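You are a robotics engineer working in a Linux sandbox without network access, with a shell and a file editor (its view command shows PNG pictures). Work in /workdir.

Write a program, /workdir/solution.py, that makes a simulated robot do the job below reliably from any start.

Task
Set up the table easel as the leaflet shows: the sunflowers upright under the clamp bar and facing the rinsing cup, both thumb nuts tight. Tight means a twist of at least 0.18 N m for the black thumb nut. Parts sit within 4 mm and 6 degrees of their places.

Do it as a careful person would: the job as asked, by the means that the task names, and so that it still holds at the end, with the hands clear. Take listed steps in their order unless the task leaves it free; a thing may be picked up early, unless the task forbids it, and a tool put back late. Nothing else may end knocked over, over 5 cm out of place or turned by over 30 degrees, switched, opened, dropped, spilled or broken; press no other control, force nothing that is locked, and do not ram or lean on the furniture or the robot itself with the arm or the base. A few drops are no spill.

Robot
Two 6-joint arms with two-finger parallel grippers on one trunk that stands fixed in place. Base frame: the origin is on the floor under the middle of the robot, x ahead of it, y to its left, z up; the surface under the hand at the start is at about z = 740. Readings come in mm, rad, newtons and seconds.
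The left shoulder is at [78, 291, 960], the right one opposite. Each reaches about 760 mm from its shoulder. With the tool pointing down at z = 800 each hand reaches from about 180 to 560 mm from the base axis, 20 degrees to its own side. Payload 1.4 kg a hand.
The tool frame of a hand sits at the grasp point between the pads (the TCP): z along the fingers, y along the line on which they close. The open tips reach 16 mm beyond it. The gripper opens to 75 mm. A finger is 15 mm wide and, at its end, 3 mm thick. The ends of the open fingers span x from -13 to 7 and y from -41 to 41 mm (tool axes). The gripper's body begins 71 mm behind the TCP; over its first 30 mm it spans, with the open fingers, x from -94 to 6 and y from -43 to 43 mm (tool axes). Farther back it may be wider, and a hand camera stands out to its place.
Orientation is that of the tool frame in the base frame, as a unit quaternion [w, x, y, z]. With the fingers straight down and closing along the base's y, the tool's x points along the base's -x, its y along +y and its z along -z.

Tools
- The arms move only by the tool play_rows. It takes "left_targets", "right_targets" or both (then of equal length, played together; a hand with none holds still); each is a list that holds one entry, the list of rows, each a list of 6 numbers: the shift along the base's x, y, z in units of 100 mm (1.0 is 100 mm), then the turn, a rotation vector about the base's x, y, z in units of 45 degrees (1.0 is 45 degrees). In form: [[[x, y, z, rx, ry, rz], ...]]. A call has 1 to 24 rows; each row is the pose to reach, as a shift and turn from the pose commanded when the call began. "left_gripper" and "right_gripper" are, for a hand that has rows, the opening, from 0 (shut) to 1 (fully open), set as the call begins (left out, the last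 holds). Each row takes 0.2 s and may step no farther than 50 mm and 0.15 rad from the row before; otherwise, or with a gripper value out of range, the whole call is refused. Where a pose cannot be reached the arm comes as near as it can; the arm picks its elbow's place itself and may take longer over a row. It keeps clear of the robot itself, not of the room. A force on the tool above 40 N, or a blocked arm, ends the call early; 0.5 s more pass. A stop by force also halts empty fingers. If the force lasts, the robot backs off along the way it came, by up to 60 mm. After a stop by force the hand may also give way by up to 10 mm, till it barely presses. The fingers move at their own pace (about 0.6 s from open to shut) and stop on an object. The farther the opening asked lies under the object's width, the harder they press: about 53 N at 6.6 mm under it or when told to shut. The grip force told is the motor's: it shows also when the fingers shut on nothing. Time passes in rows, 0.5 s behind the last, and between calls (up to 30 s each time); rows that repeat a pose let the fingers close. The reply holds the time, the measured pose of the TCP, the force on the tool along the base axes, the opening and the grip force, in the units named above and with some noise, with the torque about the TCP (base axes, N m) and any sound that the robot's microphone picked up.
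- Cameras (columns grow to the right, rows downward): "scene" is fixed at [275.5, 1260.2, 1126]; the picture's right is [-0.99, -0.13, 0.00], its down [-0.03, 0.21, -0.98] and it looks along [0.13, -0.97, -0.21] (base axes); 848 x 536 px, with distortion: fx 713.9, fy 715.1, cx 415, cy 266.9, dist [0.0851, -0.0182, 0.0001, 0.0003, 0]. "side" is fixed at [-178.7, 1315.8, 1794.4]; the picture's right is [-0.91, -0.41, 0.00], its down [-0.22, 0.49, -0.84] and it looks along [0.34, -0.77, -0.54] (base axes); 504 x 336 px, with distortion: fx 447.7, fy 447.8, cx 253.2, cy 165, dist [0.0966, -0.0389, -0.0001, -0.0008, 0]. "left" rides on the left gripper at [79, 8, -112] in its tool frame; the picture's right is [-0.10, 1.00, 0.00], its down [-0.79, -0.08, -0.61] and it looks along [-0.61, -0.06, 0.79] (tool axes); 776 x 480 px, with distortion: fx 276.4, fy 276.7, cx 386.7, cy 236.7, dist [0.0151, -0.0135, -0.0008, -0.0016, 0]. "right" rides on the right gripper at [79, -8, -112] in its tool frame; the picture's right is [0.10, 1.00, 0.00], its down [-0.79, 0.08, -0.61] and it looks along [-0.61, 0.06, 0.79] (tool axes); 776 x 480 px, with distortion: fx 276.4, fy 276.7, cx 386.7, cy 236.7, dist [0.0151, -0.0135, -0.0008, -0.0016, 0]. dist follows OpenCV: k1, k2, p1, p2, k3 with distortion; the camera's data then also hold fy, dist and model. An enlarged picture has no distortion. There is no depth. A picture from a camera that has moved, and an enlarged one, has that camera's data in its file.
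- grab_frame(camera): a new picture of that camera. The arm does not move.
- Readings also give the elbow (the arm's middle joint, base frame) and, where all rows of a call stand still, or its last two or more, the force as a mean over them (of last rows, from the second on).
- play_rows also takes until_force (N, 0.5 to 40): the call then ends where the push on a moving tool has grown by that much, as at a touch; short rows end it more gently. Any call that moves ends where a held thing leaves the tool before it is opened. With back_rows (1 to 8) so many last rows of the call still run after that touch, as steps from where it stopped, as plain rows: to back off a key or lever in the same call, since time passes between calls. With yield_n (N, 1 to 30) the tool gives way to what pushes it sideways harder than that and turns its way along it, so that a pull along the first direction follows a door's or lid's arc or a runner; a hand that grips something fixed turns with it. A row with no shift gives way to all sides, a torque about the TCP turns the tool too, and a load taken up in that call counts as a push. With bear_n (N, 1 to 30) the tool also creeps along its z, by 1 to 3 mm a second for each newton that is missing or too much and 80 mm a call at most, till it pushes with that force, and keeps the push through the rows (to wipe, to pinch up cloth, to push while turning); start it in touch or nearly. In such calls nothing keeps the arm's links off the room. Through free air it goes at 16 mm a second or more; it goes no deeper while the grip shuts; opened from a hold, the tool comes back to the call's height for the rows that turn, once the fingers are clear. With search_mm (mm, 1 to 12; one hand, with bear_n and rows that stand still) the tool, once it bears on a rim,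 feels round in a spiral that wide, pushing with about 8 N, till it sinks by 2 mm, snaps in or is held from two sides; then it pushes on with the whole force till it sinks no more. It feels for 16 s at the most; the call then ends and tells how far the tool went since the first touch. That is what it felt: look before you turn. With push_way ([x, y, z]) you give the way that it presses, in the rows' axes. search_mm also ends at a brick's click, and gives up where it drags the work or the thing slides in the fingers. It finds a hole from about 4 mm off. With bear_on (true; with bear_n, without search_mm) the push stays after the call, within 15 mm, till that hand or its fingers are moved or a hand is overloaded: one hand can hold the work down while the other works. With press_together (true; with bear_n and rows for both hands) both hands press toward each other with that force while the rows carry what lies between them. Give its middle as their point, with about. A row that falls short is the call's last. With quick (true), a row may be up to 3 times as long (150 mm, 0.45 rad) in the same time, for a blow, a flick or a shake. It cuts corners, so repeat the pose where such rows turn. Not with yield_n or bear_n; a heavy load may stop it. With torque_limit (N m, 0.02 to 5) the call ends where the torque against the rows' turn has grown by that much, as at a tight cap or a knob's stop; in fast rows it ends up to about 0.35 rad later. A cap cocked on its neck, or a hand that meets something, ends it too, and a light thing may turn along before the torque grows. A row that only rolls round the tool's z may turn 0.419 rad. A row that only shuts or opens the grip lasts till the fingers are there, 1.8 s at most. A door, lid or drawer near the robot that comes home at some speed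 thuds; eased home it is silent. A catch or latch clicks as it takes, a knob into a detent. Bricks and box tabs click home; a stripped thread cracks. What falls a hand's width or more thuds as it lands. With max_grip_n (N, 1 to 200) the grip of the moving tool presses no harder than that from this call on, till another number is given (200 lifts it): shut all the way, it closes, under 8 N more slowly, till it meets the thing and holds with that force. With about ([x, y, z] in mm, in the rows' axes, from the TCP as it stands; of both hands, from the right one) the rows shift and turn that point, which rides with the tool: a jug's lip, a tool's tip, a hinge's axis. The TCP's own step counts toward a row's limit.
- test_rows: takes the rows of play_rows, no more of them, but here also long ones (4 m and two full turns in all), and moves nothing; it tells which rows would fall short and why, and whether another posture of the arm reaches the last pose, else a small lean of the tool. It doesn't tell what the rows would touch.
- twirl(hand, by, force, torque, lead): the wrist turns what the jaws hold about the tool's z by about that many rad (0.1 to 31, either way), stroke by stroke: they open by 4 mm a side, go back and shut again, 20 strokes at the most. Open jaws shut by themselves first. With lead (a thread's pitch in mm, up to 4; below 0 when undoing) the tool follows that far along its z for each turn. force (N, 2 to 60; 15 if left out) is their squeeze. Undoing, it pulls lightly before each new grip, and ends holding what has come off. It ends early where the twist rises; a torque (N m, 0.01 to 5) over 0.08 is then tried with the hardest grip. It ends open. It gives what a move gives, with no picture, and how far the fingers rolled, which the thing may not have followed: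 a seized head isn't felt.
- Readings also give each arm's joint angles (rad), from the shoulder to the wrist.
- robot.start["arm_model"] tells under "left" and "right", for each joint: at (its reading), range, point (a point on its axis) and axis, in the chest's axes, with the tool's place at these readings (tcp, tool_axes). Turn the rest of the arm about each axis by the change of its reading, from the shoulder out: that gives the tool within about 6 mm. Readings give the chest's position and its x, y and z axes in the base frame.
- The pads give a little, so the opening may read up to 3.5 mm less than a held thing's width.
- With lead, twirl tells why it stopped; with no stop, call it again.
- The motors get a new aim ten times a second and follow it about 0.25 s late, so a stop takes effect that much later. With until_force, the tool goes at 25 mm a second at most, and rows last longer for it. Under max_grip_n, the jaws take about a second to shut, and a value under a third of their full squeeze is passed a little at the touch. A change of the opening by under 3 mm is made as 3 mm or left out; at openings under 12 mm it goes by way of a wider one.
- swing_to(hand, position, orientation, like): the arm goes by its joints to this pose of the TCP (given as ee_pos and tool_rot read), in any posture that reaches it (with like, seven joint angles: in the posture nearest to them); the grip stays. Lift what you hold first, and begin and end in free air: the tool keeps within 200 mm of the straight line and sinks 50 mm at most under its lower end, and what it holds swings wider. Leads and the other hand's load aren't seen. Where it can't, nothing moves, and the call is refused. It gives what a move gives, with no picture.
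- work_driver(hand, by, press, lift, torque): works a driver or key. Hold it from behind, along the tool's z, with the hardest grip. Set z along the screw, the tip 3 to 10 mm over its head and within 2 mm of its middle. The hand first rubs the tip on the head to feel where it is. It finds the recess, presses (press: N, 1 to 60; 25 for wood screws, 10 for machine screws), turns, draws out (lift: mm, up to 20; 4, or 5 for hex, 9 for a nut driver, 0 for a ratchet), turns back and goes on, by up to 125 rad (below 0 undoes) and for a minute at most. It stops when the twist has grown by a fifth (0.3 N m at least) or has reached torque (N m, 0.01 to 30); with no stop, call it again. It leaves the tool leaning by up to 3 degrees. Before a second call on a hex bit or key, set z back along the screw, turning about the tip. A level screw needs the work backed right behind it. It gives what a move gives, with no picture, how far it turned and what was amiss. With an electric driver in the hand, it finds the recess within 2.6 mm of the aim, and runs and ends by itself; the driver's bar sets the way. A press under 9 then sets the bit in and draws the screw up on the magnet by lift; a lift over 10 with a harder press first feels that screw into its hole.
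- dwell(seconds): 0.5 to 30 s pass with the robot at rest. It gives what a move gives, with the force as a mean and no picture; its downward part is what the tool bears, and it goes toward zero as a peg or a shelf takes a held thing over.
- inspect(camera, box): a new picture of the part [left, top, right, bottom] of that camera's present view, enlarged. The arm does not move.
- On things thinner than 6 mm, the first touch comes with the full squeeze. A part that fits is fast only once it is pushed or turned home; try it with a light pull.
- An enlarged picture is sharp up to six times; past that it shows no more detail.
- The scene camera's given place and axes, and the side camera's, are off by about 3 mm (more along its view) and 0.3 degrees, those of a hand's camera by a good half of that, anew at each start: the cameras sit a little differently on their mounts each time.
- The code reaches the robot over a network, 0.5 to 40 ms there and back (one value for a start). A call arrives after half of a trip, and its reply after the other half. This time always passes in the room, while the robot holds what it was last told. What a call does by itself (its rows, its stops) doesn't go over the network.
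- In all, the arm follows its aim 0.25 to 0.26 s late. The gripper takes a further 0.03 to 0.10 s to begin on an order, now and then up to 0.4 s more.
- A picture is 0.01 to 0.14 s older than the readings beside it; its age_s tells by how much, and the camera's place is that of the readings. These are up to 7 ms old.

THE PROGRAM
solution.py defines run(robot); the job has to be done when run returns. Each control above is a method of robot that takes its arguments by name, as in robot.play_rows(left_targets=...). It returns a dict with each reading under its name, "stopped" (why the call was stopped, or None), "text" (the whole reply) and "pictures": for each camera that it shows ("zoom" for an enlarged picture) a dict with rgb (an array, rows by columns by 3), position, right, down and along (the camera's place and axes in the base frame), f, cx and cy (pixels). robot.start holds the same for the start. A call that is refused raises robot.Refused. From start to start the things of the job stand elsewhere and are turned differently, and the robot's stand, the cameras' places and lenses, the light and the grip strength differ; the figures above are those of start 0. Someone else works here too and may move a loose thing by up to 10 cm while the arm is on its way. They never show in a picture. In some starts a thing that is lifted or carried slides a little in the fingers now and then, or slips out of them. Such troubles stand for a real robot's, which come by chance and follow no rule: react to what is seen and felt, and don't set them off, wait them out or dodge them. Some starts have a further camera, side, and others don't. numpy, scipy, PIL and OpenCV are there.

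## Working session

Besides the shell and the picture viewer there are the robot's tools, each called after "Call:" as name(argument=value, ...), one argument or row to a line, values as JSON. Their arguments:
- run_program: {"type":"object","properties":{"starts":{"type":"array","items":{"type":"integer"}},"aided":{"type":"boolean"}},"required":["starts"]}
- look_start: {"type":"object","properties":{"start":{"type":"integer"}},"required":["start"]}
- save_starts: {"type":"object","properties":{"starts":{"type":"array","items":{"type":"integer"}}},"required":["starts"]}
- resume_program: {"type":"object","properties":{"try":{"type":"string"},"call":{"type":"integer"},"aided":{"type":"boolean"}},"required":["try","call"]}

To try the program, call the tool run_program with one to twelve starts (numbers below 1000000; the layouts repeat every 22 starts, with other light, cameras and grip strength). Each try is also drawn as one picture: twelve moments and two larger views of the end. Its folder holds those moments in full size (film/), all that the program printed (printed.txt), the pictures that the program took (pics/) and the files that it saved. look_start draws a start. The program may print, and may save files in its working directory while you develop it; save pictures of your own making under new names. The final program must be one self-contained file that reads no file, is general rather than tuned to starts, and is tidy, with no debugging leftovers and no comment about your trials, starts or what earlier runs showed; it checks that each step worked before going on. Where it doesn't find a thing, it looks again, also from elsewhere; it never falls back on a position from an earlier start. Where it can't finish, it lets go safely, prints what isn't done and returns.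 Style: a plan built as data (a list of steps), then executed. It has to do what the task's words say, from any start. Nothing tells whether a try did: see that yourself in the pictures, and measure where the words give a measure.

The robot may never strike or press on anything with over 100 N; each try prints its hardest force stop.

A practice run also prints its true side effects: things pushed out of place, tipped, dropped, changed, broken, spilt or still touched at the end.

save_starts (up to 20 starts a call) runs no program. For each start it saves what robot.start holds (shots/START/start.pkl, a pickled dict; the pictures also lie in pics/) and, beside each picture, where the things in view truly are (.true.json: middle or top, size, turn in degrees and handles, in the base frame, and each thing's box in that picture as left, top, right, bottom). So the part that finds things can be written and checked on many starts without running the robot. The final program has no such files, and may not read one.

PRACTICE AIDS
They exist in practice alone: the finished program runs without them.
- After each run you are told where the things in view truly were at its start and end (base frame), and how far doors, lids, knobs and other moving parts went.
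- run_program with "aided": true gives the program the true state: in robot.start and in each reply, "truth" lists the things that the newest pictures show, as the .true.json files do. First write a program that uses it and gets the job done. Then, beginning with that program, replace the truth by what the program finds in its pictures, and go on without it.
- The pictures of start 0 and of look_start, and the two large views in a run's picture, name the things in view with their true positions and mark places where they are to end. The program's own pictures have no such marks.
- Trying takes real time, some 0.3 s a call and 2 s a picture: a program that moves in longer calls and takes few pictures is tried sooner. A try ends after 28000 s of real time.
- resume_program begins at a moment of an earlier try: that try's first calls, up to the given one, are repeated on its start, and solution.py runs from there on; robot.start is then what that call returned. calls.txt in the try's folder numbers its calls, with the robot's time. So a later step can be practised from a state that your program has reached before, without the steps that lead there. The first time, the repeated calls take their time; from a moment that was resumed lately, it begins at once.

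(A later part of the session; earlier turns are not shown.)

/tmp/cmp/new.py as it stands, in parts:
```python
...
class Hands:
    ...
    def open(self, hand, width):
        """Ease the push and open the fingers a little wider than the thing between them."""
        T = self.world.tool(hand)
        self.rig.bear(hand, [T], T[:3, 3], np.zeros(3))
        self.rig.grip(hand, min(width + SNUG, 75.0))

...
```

Call:
run_program(
  starts=[36,37,38,39,40,41,42,43,44,45,46,47],
)

```text
start 36: the program ran to its end; ended at 1017 s after 824 calls; force stops 0; side effects: none; picture: runs/026_start36/film.png
truly, at the start (base frame, mm): easel foot middle [405.0, -114.0, 760.0], turned 86.0 degrees; easel upright middle [412.0, 41.0, 747.0], turned -90.0 degrees; easel upright middle [436.0, 147.0, 747.0], turned -90.0 degrees; easel ledge middle [278.0, -404.0, 753.0], turned 81.0 degrees; sunflower canvas middle [608.0, -396.0, 811.0], turned -110.0 degrees; dark clamp bar middle [427.0, -415.0, 749.0], turned -110.0 degrees; easel head bar middle [454.0, 356.0, 747.0], turned 44.0 degrees; rinsing cup middle [314.0, 348.0, 765.0], turned -30.0 degrees; black thumb nut middle [547.0, 233.0, 747.0], turned 130.0 degrees; black thumb nut middle [566.0, -45.0, 747.0], turned -58.0 degrees; leaflet middle [719.0, -56.0, 873.0], turned -89.0 degrees
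truly, at the end (base frame, mm): easel foot middle [376.0, -33.0, 760.0], turned 90.0 degrees; easel upright middle [352.0, 27.0, 874.0], turned -90.0 degrees; easel upright middle [352.0, -92.0, 874.0], turned -90.0 degrees; easel ledge middle [362.0, -33.0, 819.0], turned 90.0 degrees; sunflower canvas middle [374.0, -34.0, 882.0], turned 90.0 degrees; dark clamp bar middle [365.0, -33.0, 949.0], turned 90.0 degrees; easel head bar middle [353.0, -33.0, 987.0], turned -90.0 degrees; rinsing cup middle [426.0, -34.0, 771.0], turned -69.0 degrees; black thumb nut middle [354.0, 26.0, 1001.0], turned 64.0 degrees; black thumb nut middle [353.0, -92.0, 1001.0], turned -64.0 degrees; black rim ring middle [320.0, 750.0, 748.0], turned -90.0 degrees
A thumb nut is drawn tight with 0.34 N m.
A thumb nut is drawn tight with 0.30 N m.
The easel is set up.

start 37: the program ran to its end; ended at 1096 s after 852 calls; force stops 1, the hardest at 40 N; side effects: none; picture: runs/026_start37/film.png
truly, at the start (base frame, mm): easel foot middle [463.0, -251.0, 760.0], turned 175.0 degrees; easel upright middle [420.0, -111.0, 747.0], turned -89.0 degrees; easel upright middle [365.0, -60.0, 747.0], turned -90.0 degrees; easel ledge middle [336.0, -541.0, 753.0], turned 80.0 degrees; sunflower canvas middle [488.0, -584.0, 811.0], turned -54.0 degrees; dark clamp bar middle [254.0, -309.0, 749.0], turned 77.0 degrees; easel head bar middle [496.0, 98.0, 747.0], turned 74.0 degrees; rinsing cup middle [236.0, -152.0, 765.0], turned -89.0 degrees; black thumb nut middle [529.0, -63.0, 747.0], turned 13.0 degrees; black thumb nut middle [240.0, 158.0, 747.0], turned -131.0 degrees; canvas block middle [488.0, -584.0, 749.0], turned -54.0 degrees
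truly, at the end (base frame, mm): easel foot middle [445.0, -229.0, 760.0], turned 57.0 degrees; easel upright middle [457.0, -166.0, 873.0], turned -123.0 degrees; easel upright middle [391.0, -266.0, 873.0], turned -123.0 degrees; easel ledge middle [433.0, -221.0, 819.0], turned 57.0 degrees; sunflower canvas middle [442.0, -229.0, 883.0], turned 57.0 degrees; dark clamp bar middle [435.0, -222.0, 949.0], turned 57.0 degrees; easel head bar middle [425.0, -216.0, 987.0], turned 57.0 degrees; rinsing cup middle [487.0, -256.0, 771.0], turned 99.0 degrees; black thumb nut middle [457.0, -166.0, 1001.0], turned 63.0 degrees; black thumb nut middle [392.0, -266.0, 1001.0], turned 161.0 degrees; black rim ring middle [320.0, 550.0, 748.0], turned -90.0 degrees; canvas block middle [486.0, -584.0, 749.0], turned -55.0 degrees; slotted turntable middle [465.0, 675.0, 760.0], turned -90.0 degrees
stand the easel within reach: the right arm stopped: stopped in row 2 (right hand): the force on the tool passed its limit at 40 N (the readings are from after the stop); the commanded pose is now the measured one
A thumb nut is drawn tight with 0.35 N m.
A thumb nut is drawn tight with 0.34 N m.
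The easel is set up.

start 38: the program ran to its end; ended at 1114 s after 919 calls; force stops 0; side effects: none; picture: runs/026_start38/film.png
truly, at the start (base frame, mm): easel foot middle [472.0, -86.0, 760.0], turned -99.0 degrees; easel upright middle [341.0, 77.0, 747.0], turned -88.0 degrees; easel upright middle [454.0, 139.0, 747.0], turned -86.0 degrees; easel ledge middle [277.0, -188.0, 753.0], turned -88.0 degrees; sunflower canvas middle [485.0, -357.0, 811.0], turned -101.0 degrees; dark clamp bar middle [322.0, -450.0, 749.0], turned -68.0 degrees; easel head bar middle [294.0, 279.0, 747.0], turned 115.0 degrees; rinsing cup middle [416.0, 326.0, 765.0], turned -120.0 degrees; black thumb nut middle [657.0, 289.0, 747.0], turned 120.0 degrees; black thumb nut middle [572.0, 196.0, 747.0], turned 70.0 degrees; canvas block middle [485.0, -357.0, 749.0], turned -101.0 degrees; black rim ring middle [320.0, 750.0, 748.0], turned -90.0 degrees
truly, at the end (base frame, mm): easel foot middle [432.0, -73.0, 760.0], turned -90.0 degrees; easel upright middle [457.0, -13.0, 873.0], turned -90.0 degrees; easel upright middle [457.0, -133.0, 873.0], turned -90.0 degrees; easel ledge middle [446.0, -73.0, 819.0], turned -90.0 degrees; sunflower canvas middle [436.0, -74.0, 883.0], turned -90.0 degrees; dark clamp bar middle [445.0, -73.0, 949.0], turned -90.0 degrees; easel head bar middle [456.0, -74.0, 987.0], turned 90.0 degrees; rinsing cup middle [382.0, -73.0, 771.0], turned -124.0 degrees; black thumb nut middle [457.0, -133.0, 1001.0], turned 134.0 degrees; black thumb nut middle [457.0, -13.0, 1001.0], turned 49.0 degrees; black rim ring middle [320.0, 750.0, 748.0], turned -90.0 degrees; canvas block middle [484.0, -357.0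, 749.0], turned -101.0 degrees
put the head bar on the studs: the head slipped out of the fingers
tighten the first thumb nut: the right arm stopped: it fell short of its aim
tighten the first thumb nut: the right arm stopped: it fell short of its aim
A thumb nut is drawn tight with 0.31 N m.
A thumb nut is drawn tight with 0.30 N m.
The easel is set up.

start 39: the program ran to its end; ended at 1101 s after 883 calls; force stops 0; side effects: none; picture: runs/026_start39/film.png
truly, at the start (base frame, mm): easel foot middle [492.0, -147.0, 760.0], turned -111.0 degrees; easel upright middle [438.0, 32.0, 747.0], turned -89.0 degrees; easel upright middle [472.0, 128.0, 747.0], turned -68.0 degrees; easel ledge middle [370.0, -417.0, 753.0], turned 52.0 degrees; sunflower canvas middle [531.0, -471.0, 811.0], turned -87.0 degrees; dark clamp bar middle [295.0, -214.0, 749.0], turned -101.0 degrees; easel head bar middle [367.0, 351.0, 747.0], turned 176.0 degrees; rinsing cup middle [642.0, 310.0, 765.0], turned -104.0 degrees; black thumb nut middle [488.0, 265.0, 747.0], turned -29.0 degrees; black thumb nut middle [330.0, -79.0, 747.0], turned -78.0 degrees; black rim ring middle [320.0, 700.0, 748.0], turned -90.0 degrees
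truly, at the end (base frame, mm): easel foot middle [471.0, -194.0, 760.0], turned -164.0 degrees; easel upright middle [534.0, -201.0, 874.0], turned -164.0 degrees; easel upright middle [420.0, -234.0, 874.0], turned -164.0 degrees; easel ledge middle [474.0, -207.0, 819.0], turned -164.0 degrees; sunflower canvas middle [471.0, -196.0, 883.0], turned -164.0 degrees; dark clamp bar middle [474.0, -205.0, 949.0], turned -164.0 degrees; easel head bar middle [477.0, -217.0, 987.0], turned -164.0 degrees; rinsing cup middle [457.0, -147.0, 771.0], turned -176.0 degrees; black thumb nut middle [420.0, -233.0, 1001.0], turned -154.0 degrees; black thumb nut middle [534.0, -200.0, 1001.0], turned -127.0 degrees; black rim ring middle [320.0, 700.0, 748.0], turned -90.0 degrees; canvas block middle [529.0, -471.0, 749.0], turned -87.0 degrees
put the head bar on the studs: the head has moved
A thumb nut is drawn tight with 0.31 N m.
A thumb nut is drawn tight with 0.38 N m.
The easel is set up.

start 40: the program ran to its end; ended at 1032 s after 866 calls; force stops 0; side effects: none; picture: runs/026_start40/film.png
truly, at the start (base frame, mm): easel foot middle [551.0, -60.0, 760.0], turned -71.0 degrees; easel upright middle [404.0, 120.0, 747.0], turned -88.0 degrees; easel upright middle [479.0, 189.0, 747.0], turned -95.0 degrees; easel ledge middle [327.0, -175.0, 753.0], turned -73.0 degrees; sunflower canvas middle [575.0, -368.0, 811.0], turned -107.0 degrees; dark clamp bar middle [390.0, -473.0, 749.0], turned 138.0 degrees; easel head bar middle [616.0, 291.0, 747.0], turned 31.0 degrees; rinsing cup middle [465.0, 266.0, 765.0], turned -174.0 degrees; black thumb nut middle [295.0, 350.0, 747.0], turned 28.0 degrees; black thumb nut middle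 [386.0, 298.0, 747.0], turned -177.0 degrees; black rim ring middle [370.0, 800.0, 748.0], turned -90.0 degrees
truly, at the end (base frame, mm): easel foot middle [454.0, -40.0, 760.0], turned -86.0 degrees; easel upright middle [474.0, 21.0, 873.0], turned -85.0 degrees; easel upright middle [482.0, -98.0, 873.0], turned -86.0 degrees; easel ledge middle [467.0, -39.0, 819.0], turned -86.0 degrees; sunflower canvas middle [456.0, -38.0, 883.0], turned -86.0 degrees; dark clamp bar middle [466.0, -39.0, 949.0], turned -86.0 degrees; easel head bar middle [477.0, -38.0, 987.0], turned -86.0 degrees; rinsing cup middle [404.0, -44.0, 771.0], turned -170.0 degrees; black thumb nut middle [474.0, 21.0, 1001.0], turned 55.0 degrees; black thumb nut middle [482.0, -98.0, 1001.0], turned 116.0 degrees; canvas block middle [568.0, -366.0, 749.0], turned -107.0 degrees
stand the foot within reach: the foot is not where it was expected
A thumb nut is drawn tight with 0.35 N m.
A thumb nut is drawn tight with 0.30 N m.
The easel is set up.

start 41: the program ran to its end; ended at 1221 s after 1042 calls; force stops 0; side effects: none; picture: runs/026_start41/film.png
truly, at the start (base frame, mm): easel foot middle [429.0, -243.0, 760.0], turned 11.0 degrees; easel upright middle [447.0, -22.0, 747.0], turned -95.0 degrees; easel upright middle [485.0, 61.0, 747.0], turned -87.0 degrees; easel ledge middle [364.0, -522.0, 753.0], turned -85.0 degrees; sunflower canvas middle [649.0, -394.0, 811.0], turned -83.0 degrees; dark clamp bar middle [476.0, -449.0, 749.0], turned 87.0 degrees; easel head bar middle [610.0, -144.0, 747.0], turned -88.0 degrees; rinsing cup middle [646.0, 230.0, 765.0], turned -27.0 degrees; black thumb nut middle [347.0, 244.0, 747.0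], turned 118.0 degrees; black thumb nut middle [373.0, 125.0, 747.0], turned 0.0 degrees; black rim ring middle [420.0, 650.0, 748.0], turned -90.0 degrees; canvas block middle [649.0, -394.0, 749.0], turned -83.0 degrees
truly, at the end (base frame, mm): easel foot middle [400.0, -34.0, 760.0], turned 90.0 degrees; easel upright middle [374.0, 26.0, 874.0], turned -90.0 degrees; easel upright middle [374.0, -94.0, 874.0], turned -90.0 degrees; easel ledge middle [385.0, -34.0, 819.0], turned 90.0 degrees; sunflower canvas middle [394.0, -34.0, 883.0], turned 90.0 degrees; dark clamp bar middle [385.0, -34.0, 949.0], turned 90.0 degrees; easel head bar middle [372.0, -34.0, 987.0], turned -89.0 degrees; rinsing cup middle [450.0, -35.0, 771.0], turned -144.0 degrees; black thumb nut middle [372.0, -93.0, 1001.0], turned 119.0 degrees; black thumb nut middle [373.0, 25.0, 1001.0], turned 68.0 degrees; black rim ring middle [420.0, 650.0, 748.0], turned -90.0 degrees
put the head bar on the studs: found no way to take the head to its place
A thumb nut is drawn tight with 0.31 N m.
A thumb nut is drawn tight with 0.32 N m.
The easel is set up.

start 42: the program ran to its end; ended at 1204 s after 1084 calls; force stops 0; side effects: none; picture: runs/026_start42/film.png
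truly, at the start (base frame, mm): easel foot middle [401.0, -168.0, 760.0], turned -50.0 degrees; easel upright middle [382.0, 39.0, 747.0], turned -89.0 degrees; easel upright middle [429.0, 109.0, 747.0], turned -92.0 degrees; easel ledge middle [292.0, -480.0, 753.0], turned -87.0 degrees; sunflower canvas middle [462.0, -445.0, 811.0], turned -91.0 degrees; dark clamp bar middle [383.0, -426.0, 749.0], turned -89.0 degrees; easel head bar middle [322.0, 187.0, 747.0], turned -170.0 degrees; rinsing cup middle [389.0, 291.0, 765.0], turned 48.0 degrees; black thumb nut middle [568.0, 194.0, 747.0], turned -29.0 degrees; black thumb nut middle [692.0, 154.0, 747.0], turned 110.0 degrees; canvas block middle [462.0, -445.0, 749.0], turned -91.0 degrees; leaflet middle [659.0, -275.0, 873.0], turned -87.0 degrees
truly, at the end (base frame, mm): easel foot middle [402.0, -167.0, 760.0], turned -50.0 degrees; easel upright middle [382.0, -105.0, 874.0], turned -50.0 degrees; easel upright middle [458.0, -197.0, 874.0], turned -50.0 degrees; easel ledge middle [412.0, -158.0, 819.0], turned -50.0 degrees; sunflower canvas middle [403.0, -165.0, 883.0], turned -50.0 degrees; dark clamp bar middle [411.0, -159.0, 949.0], turned -50.0 degrees; easel head bar middle [420.0, -152.0, 987.0], turned 129.0 degrees; rinsing cup middle [364.0, -198.0, 771.0], turned 36.0 degrees; black thumb nut middle [382.0, -106.0, 1001.0], turned -72.0 degrees; black thumb nut middle [457.0, -198.0, 1001.0], turned -55.0 degrees; black rim ring middle [320.0, 700.0, 748.0], turned -90.0 degrees; canvas block middle [461.0, -445.0, 749.0], turned -91.0 degrees
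put the first upright into the foot: the post slipped out of the fingers
slide the ledge down the uprights: the ledge slipped out of the fingers
stand the canvas in the ledge: the clamp has been moved
A thumb nut is drawn tight with 0.36 N m.
tighten the second thumb nut: the nut does not go on its stud
A thumb nut is drawn tight with 0.33 N m.
The easel is set up.

start 43: the program ran to its end; ended at 1234 s after 1059 calls; force stops 0; side effects: none; picture: runs/026_start43/film.png
truly, at the start (base frame, mm): easel foot middle [483.0, -152.0, 760.0], turned 118.0 degrees; easel upright middle [517.0, 23.0, 747.0], turned -88.0 degrees; easel upright middle [449.0, 85.0, 747.0], turned -90.0 degrees; easel ledge middle [304.0, -456.0, 753.0], turned -87.0 degrees; sunflower canvas middle [571.0, -423.0, 811.0], turned -130.0 degrees; dark clamp bar middle [424.0, -426.0, 749.0], turned -82.0 degrees; easel head bar middle [517.0, 186.0, 747.0], turned -177.0 degrees; rinsing cup middle [655.0, 281.0, 765.0], turned 35.0 degrees; black thumb nut middle [342.0, 299.0, 747.0], turned -44.0 degrees; black thumb nut middle [587.0, 136.0, 747.0], turned 63.0 degrees; black rim ring middle [370.0, 700.0, 748.0], turned -90.0 degrees; canvas block middle [571.0, -423.0, 749.0], turned -130.0 degrees
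truly, at the end (base frame, mm): easel foot middle [455.0, -92.0, 760.0], turned 148.0 degrees; easel upright middle [392.0, -80.0, 874.0], turned -32.0 degrees; easel upright middle [493.0, -144.0, 874.0], turned -32.0 degrees; easel ledge middle [448.0, -103.0, 819.0], turned 148.0 degrees; sunflower canvas middle [455.0, -95.0, 883.0], turned 148.0 degrees; dark clamp bar middle [449.0, -101.0, 949.0], turned 148.0 degrees; easel head bar middle [442.0, -111.0, 987.0], turned 148.0 degrees; rinsing cup middle [481.0, -49.0, 771.0], turned -52.0 degrees; black thumb nut middle [493.0, -143.0, 1001.0], turned -114.0 degrees; black thumb nut middle [392.0, -79.0, 1001.0], turned -26.0 degrees; canvas block middle [567.0, -421.0, 749.0], turned -130.0 degrees
put the second upright into the foot: the post slipped out of the fingers
slide the clamp bar onto the canvas: the left arm stopped: it fell short of its aim
tighten the first thumb nut: the right arm stopped: it fell short of its aim
tighten the first thumb nut: the right arm stopped: it fell short of its aim
tighten the first thumb nut: the fingers did not get hold of the nut
tighten the first thumb nut: the right arm stopped: it fell short of its aim
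tighten the first thumb nut: the right arm stopped: it fell short of its aim
tighten the first thumb nut: the right arm stopped: it fell short of its aim
A thumb nut is drawn tight with 0.35 N m.
A thumb nut is drawn tight with 0.38 N m.
The easel is set up.

start 44: the program ran to its end; ended at 1146 s after 982 calls; force stops 0; side effects: none; picture: runs/026_start44/film.png
truly, at the start (base frame, mm): easel foot middle [542.0, -96.0, 760.0], turned -98.0 degrees; easel upright middle [417.0, 58.0, 747.0], turned -92.0 degrees; easel upright middle [513.0, 146.0, 747.0], turned -99.0 degrees; easel ledge middle [311.0, -426.0, 753.0], turned 90.0 degrees; sunflower canvas middle [433.0, -385.0, 811.0], turned -106.0 degrees; dark clamp bar middle [351.0, -131.0, 749.0], turned -60.0 degrees; easel head bar middle [441.0, 364.0, 747.0], turned 48.0 degrees; rinsing cup middle [423.0, 242.0, 765.0], turned -160.0 degrees; black thumb nut middle [305.0, 150.0, 747.0], turned -152.0 degrees; black thumb nut middle [296.0, 233.0, 747.0], turned 144.0 degrees; canvas block middle [433.0, -385.0, 749.0], turned -106.0 degrees
truly, at the end (base frame, mm): easel foot middle [414.0, 40.0, 760.0], turned -60.0 degrees; easel upright middle [465.0, 1.0, 873.0], turned -60.0 degrees; easel upright middle [406.0, 104.0, 873.0], turned -60.0 degrees; easel ledge middle [426.0, 47.0, 819.0], turned -60.0 degrees; sunflower canvas middle [417.0, 40.0, 883.0], turned -60.0 degrees; dark clamp bar middle [425.0, 46.0, 949.0], turned -60.0 degrees; easel head bar middle [436.0, 52.0, 987.0], turned -61.0 degrees; rinsing cup middle [372.0, 15.0, 771.0], turned -134.0 degrees; black thumb nut middle [465.0, 1.0, 1001.0], turned -85.0 degrees; black thumb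 nut middle [406.0, 104.0, 1001.0], turned -157.0 degrees; canvas block middle [434.0, -353.0, 749.0], turned -99.0 degrees
put the head bar on the studs: the head is not where it was expected
tighten the first thumb nut: the nut does not go on its stud
A thumb nut is drawn tight with 0.36 N m.
A thumb nut is drawn tight with 0.36 N m.
The easel is set up.

start 45: the program ran to its end; ended at 1172 s after 955 calls; force stops 0; side effects: none; picture: runs/026_start45/film.png
truly, at the start (base frame, mm): easel foot middle [450.0, -96.0, 760.0], turned 176.0 degrees; easel upright middle [411.0, 91.0, 747.0], turned -73.0 degrees; easel upright middle [411.0, 197.0, 747.0], turned -87.0 degrees; easel ledge middle [688.0, -363.0, 753.0], turned -62.0 degrees; sunflower canvas middle [538.0, -328.0, 811.0], turned -93.0 degrees; dark clamp bar middle [421.0, -351.0, 749.0], turned -119.0 degrees; easel head bar middle [527.0, 380.0, 747.0], turned -60.0 degrees; rinsing cup middle [598.0, 200.0, 765.0], turned 103.0 degrees; black thumb nut middle [317.0, 276.0, 747.0], turned 73.0 degrees; black thumb nut middle [639.0, -1.0, 747.0], turned -106.0 degrees; canvas block middle [538.0, -328.0, 749.0], turned -93.0 degrees
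truly, at the end (base frame, mm): easel foot middle [435.0, 93.0, 760.0], turned -150.0 degrees; easel upright middle [395.0, 42.0, 873.0], turned -150.0 degrees; easel upright middle [499.0, 101.0, 873.0], turned -150.0 degrees; easel ledge middle [442.0, 81.0, 819.0], turned -150.0 degrees; sunflower canvas middle [435.0, 91.0, 883.0], turned -150.0 degrees; dark clamp bar middle [441.0, 83.0, 949.0], turned -150.0 degrees; easel head bar middle [447.0, 72.0, 987.0], turned 29.0 degrees; rinsing cup middle [409.0, 137.0, 771.0], turned 104.0 degrees; black thumb nut middle [498.0, 102.0, 1001.0], turned 140.0 degrees; black thumb nut middle [395.0, 43.0, 1001.0], turned -95.0 degrees; black rim ring middle [370.0, 800.0, 748.0], turned -90.0 degrees; canvas block middle [538.0, -328.0, 749.0], turned -93.0 degrees
put the first upright into the foot: the post is not where it was expected
tighten the first thumb nut: the nut does not go on its stud
tighten the first thumb nut: the left arm stopped: it fell short of its aim
tighten the first thumb nut: the left arm stopped: it fell short of its aim
A thumb nut is drawn tight with 0.35 N m.
A thumb nut is drawn tight with 0.33 N m.
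The easel is set up.

start 46: the program ran to its end; ended at 1068 s after 871 calls; force stops 0; side effects: none; picture: runs/026_start46/film.png
truly, at the start (base frame, mm): easel foot middle [522.0, 47.0, 760.0], turned 175.0 degrees; easel upright middle [490.0, 182.0, 747.0], turned -94.0 degrees; easel upright middle [490.0, 280.0, 747.0], turned -92.0 degrees; easel ledge middle [354.0, -253.0, 753.0], turned -95.0 degrees; sunflower canvas middle [609.0, -300.0, 811.0], turned -123.0 degrees; dark clamp bar middle [467.0, -321.0, 749.0], turned 86.0 degrees; easel head bar middle [497.0, 490.0, 747.0], turned 162.0 degrees; rinsing cup middle [364.0, 381.0, 765.0], turned 77.0 degrees; black thumb nut middle [708.0, 233.0, 747.0], turned 80.0 degrees; black thumb nut middle [321.0, 201.0, 747.0], turned 146.0 degrees
truly, at the end (base frame, mm): easel foot middle [432.0, -6.0, 760.0], turned -91.0 degrees; easel upright middle [456.0, -66.0, 873.0], turned -91.0 degrees; easel upright middle [459.0, 53.0, 873.0], turned -91.0 degrees; easel ledge middle [447.0, -6.0, 819.0], turned -91.0 degrees; sunflower canvas middle [435.0, -6.0, 883.0], turned -91.0 degrees; dark clamp bar middle [446.0, -6.0, 949.0], turned -91.0 degrees; easel head bar middle [458.0, -6.0, 987.0], turned 88.0 degrees; rinsing cup middle [538.0, 279.0, 764.0], turned 48.0 degrees; black thumb nut middle [457.0, -66.0, 1001.0], turned 46.0 degrees; black thumb nut middle [459.0, 53.0, 1001.0], turned 169.0 degrees
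slide the ledge down the uprights: the ledge slipped out of the fingers
put the head bar on the studs: the head slipped out of the fingers
A thumb nut is drawn tight with 0.36 N m.
A thumb nut is drawn tight with 0.31 N m.
set the rinsing cup in its recess: the cup slipped out of the fingers
set the rinsing cup in its recess: found no way to take the cup to its place
set the rinsing cup in its recess: found no way to take the cup to its place
set the rinsing cup in its recess: found no way to take the cup to its place
set the rinsing cup in its recess: found no way to take the cup to its place
set the rinsing cup in its recess: found no way to take the cup to its place
set the rinsing cup in its recess: found no way to take the cup to its place
set the rinsing cup in its recess: found no way to take the cup to its place
Not done: set the rinsing cup in its recess; take the hands clear

start 47: the program ran to its end; ended at 1116 s after 938 calls; force stops 0; side effects: none; picture: runs/026_start47/film.png
truly, at the start (base frame, mm): easel foot middle [549.0, -142.0, 760.0], turned -48.0 degrees; easel upright middle [543.0, 31.0, 747.0], turned -90.0 degrees; easel upright middle [499.0, 85.0, 747.0], turned -90.0 degrees; easel ledge middle [480.0, -529.0, 753.0], turned -94.0 degrees; sunflower canvas middle [611.0, -476.0, 811.0], turned -116.0 degrees; dark clamp bar middle [416.0, -352.0, 749.0], turned -168.0 degrees; easel head bar middle [561.0, 183.0, 747.0], turned -178.0 degrees; rinsing cup middle [527.0, 308.0, 765.0], turned 27.0 degrees; black thumb nut middle [375.0, -91.0, 747.0], turned -25.0 degrees; black thumb nut middle [345.0, 158.0, 747.0], turned -137.0 degrees; black rim ring middle [420.0, 700.0, 748.0], turned -90.0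 degrees; canvas block middle [611.0, -476.0, 749.0], turned -116.0 degrees
truly, at the end (base frame, mm): easel foot middle [463.0, -166.0, 760.0], turned -120.0 degrees; easel upright middle [455.0, -230.0, 874.0], turned -120.0 degrees; easel upright middle [514.0, -126.0, 874.0], turned -119.0 degrees; easel ledge middle [475.0, -173.0, 819.0], turned -120.0 degrees; sunflower canvas middle [465.0, -166.0, 883.0], turned -120.0 degrees; dark clamp bar middle [473.0, -172.0, 949.0], turned -120.0 degrees; easel head bar middle [483.0, -178.0, 987.0], turned -120.0 degrees; rinsing cup middle [420.0, -142.0, 771.0], turned -3.0 degrees; black thumb nut middle [454.0, -229.0, 1001.0], turned 16.0 degrees; black thumb nut middle [513.0, -126.0, 1001.0], turned 155.0 degrees; black rim ring middle [420.0, 700.0, 748.0], turned -90.0 degrees
A thumb nut is drawn tight with 0.39 N m.
A thumb nut is drawn tight with 0.31 N m.
The easel is set up.
```

```bash
cd /workdir; cp solution.py final_026.py; rm -rf src_026; cp -r src src_026; ls runs/026_start43 runs/026_start43/film; ls runs/026_start43/pics | wc -l; ls runs/026_start43/pics | head -8; cat runs/026_start43/printed.txt; head -5 runs/026_start43/calls.txt; grep -v -E "s (play_rows|inspect|grab_frame)$" runs/026_start43/calls.txt | head; df -h /workdir | tail -1
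```

```text
runs/026_start43:
calls.txt
film
film.png
pics
printed.txt
solution.py

runs/026_start43/film:
00_0s.png
01_67s.png
02_115s.png
03_152s.png
04_252s.png
05_390s.png
06_517s.png
07_569s.png
08_703s.png
09_824s.png
10_1015s.png
11_1234s.png
710
000_left.json
000_left.png
000_right.json
000_right.png
000_scene.json
000_scene.png
000_side.json
000_side.png
put the second upright into the foot: the post slipped out of the fingers
slide the clamp bar onto the canvas: the left arm stopped: it fell short of its aim
tighten the first thumb nut: the right arm stopped: it fell short of its aim
tighten the first thumb nut: the right arm stopped: it fell short of its aim
tighten the first thumb nut: the fingers did not get hold of the nut
tighten the first thumb nut: the right arm stopped: it fell short of its aim
tighten the first thumb nut: the right arm stopped: it fell short of its aim
tighten the first thumb nut: the right arm stopped: it fell short of its aim
A thumb nut is drawn tight with 0.35 N m.
A thumb nut is drawn tight with 0.38 N m.
The easel is set up.
1 1.1 s grab_frame
2 1.2 s grab_frame
3 1.2 s grab_frame
4 1.2 s grab_frame
5 3.5 s inspect
/dev/vda        252G  4.5G   77G   6% /
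```

View /workdir/runs/026_start46/film.png

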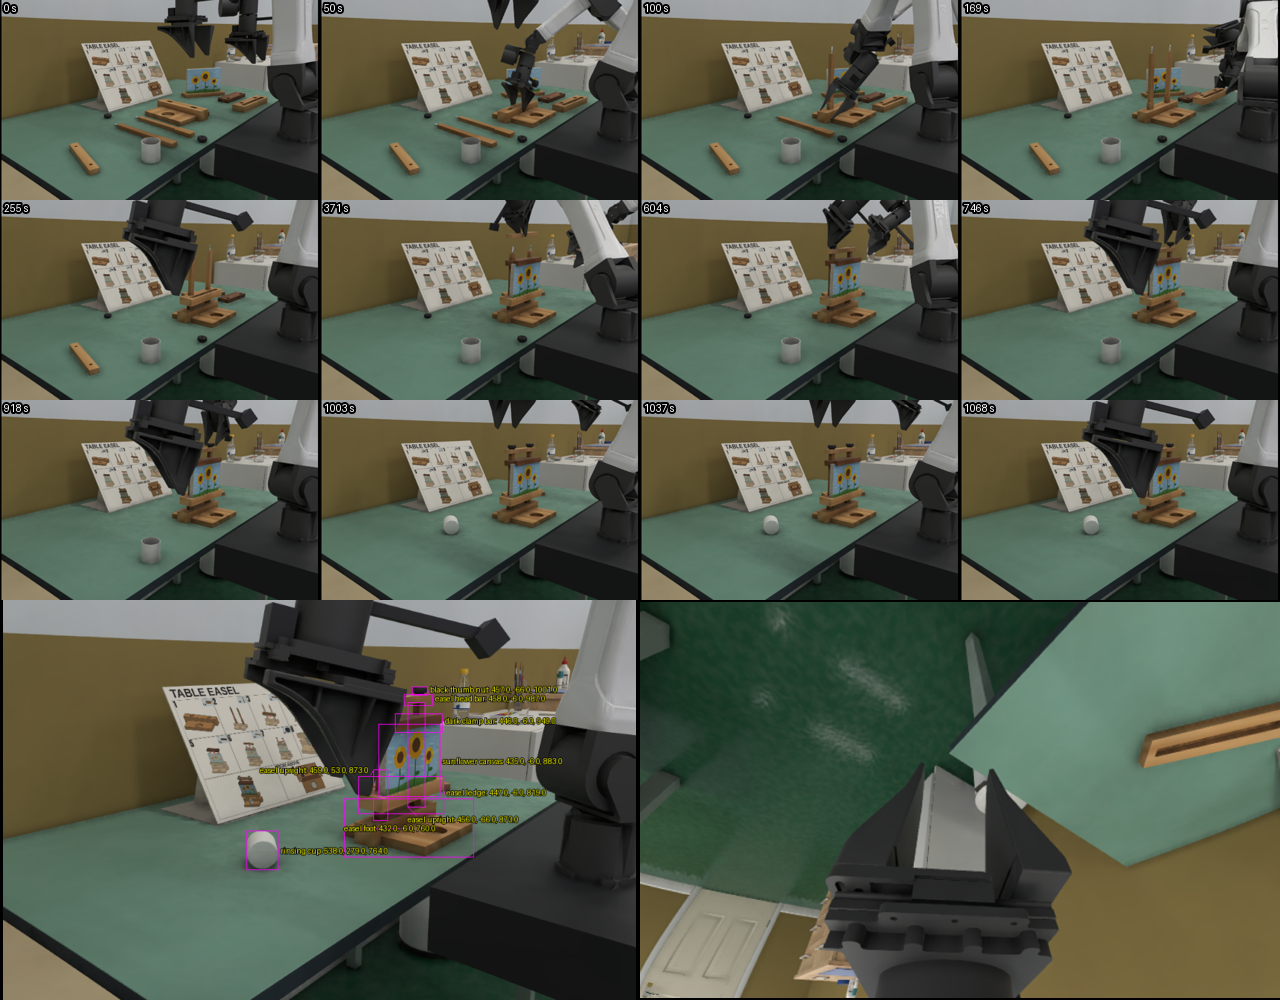

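```bash
cd /workdir; cat > ev.py <<'EOF'
import sys,glob,json,os
for d in sys.argv[1:]:
    L=[l.split() for l in open(d+'/calls.txt')]; k=0; n=0; out=[]
    for i,l in enumerate(L):
        if l[3] in('grab_frame','inspect'): n+=1
        if l[3]=='grab_frame' and L[i-1][3]!='grab_frame': out.append(f"call {l[0]} t {l[1]} pic {n}")
    print(d,'; '.join(out))
EOF
python3 ev.py runs/026_start{37,38,41,43,44,45,46}; ls runs/026_start37/pics | sed -n 9,30p | tr '\n' ' '; cat runs/026_start37/pics/001_left.json
```

```text
runs/026_start37 call 1 t 1.2 pic 1; call 19 t 17.0 pic 17; call 146 t 181.7 pic 61
runs/026_start38 call 1 t 1.1 pic 1; call 18 t 15.4 pic 16; call 291 t 302.7 pic 115; call 577 t 659.1 pic 211; call 586 t 665.6 pic 215
runs/026_start41 call 1 t 1.2 pic 1; call 18 t 16.4 pic 16; call 374 t 419.7 pic 143; call 390 t 434.2 pic 151; call 405 t 445.8 pic 158; call 420 t 457.3 pic 165; call 434 t 466.7 pic 172; call 448 t 476.0 pic 179; call 463 t 486.7 pic 186; call 477 t 496.3 pic 193; call 493 t 507.7 pic 200; call 508 t 520.6 pic 207
runs/026_start43 call 1 t 1.1 pic 1; call 18 t 16.8 pic 16; call 100 t 120.9 pic 48; call 364 t 412.3 pic 142; call 467 t 514.1 pic 185; call 477 t 517.4 pic 192; call 493 t 528.7 pic 199; call 503 t 532.1 pic 206; call 513 t 535.6 pic 213; call 523 t 539.4 pic 220
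runs/026_start44 call 1 t 1.2 pic 1; call 18 t 16.7 pic 16; call 340 t 371.9 pic 129; call 508 t 501.8 pic 228
runs/026_start45 call 1 t 1.1 pic 1; call 18 t 15.5 pic 16; call 45 t 72.8 pic 28; call 440 t 490.1 pic 160; call 536 t 598.0 pic 186; call 545 t 604.7 pic 190
runs/026_start46 call 1 t 1.2 pic 1; call 18 t 16.7 pic 16; call 143 t 179.6 pic 62; call 319 t 351.7 pic 128; call 826 t 994.4 pic 252; call 837 t 1003.3 pic 261; call 842 t 1013.1 pic 266
001_left.json 001_left.png 002_right.json 002_right.png 003_scene.json 003_scene.png 004_side.json 004_side.png 005_zoom.json 005_zoom.png 006_zoom.json 006_zoom.png 007_zoom.json 007_zoom.png 008_zoom.json 008_zoom.png 010_zoom.json 010_zoom.png 011_zoom.json 011_zoom.png 012_zoom.json 012_zoom.png {"position": [194.3, 31.3, 1079.4], "right": [0.0995, 0.995, -0.0104], "down": [0.7713, -0.0705, 0.6325], "along": [0.6286, -0.071, -0.7745], "f": 276.4, "cx": 386.7, "cy": 236.7, "fy": 276.7, "dist": [0.0151, -0.0135, -0.0008, -0.0016, 0], "model": "radial", "age_s": 0.019}
```

```bash
cd /workdir; cmp solution.py final_026.py && echo same; wc -l solution.py src/*.py; ls runs | tail -15
```

```text
same
  2867 solution.py
   161 src/a_geom.py
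   207 src/b_shapes.py
   178 src/c_view.py
   284 src/d_world.py
   129 src/e_space.py
   151 src/f_rig.py
   111 src/g_grasps.py
   337 src/h_plan.py
   125 src/h_site.py
   161 src/i_sight.py
   252 src/i_tfind.py
   429 src/j_hands.py
   103 src/k_nuts.py
   213 src/l_job.py
  5708 total
024_start34
024_start35
025_start30
026_start36
026_start37
026_start38
026_start39
026_start40
026_start41
026_start42
026_start43
026_start44
026_start45
026_start46
026_start47
```

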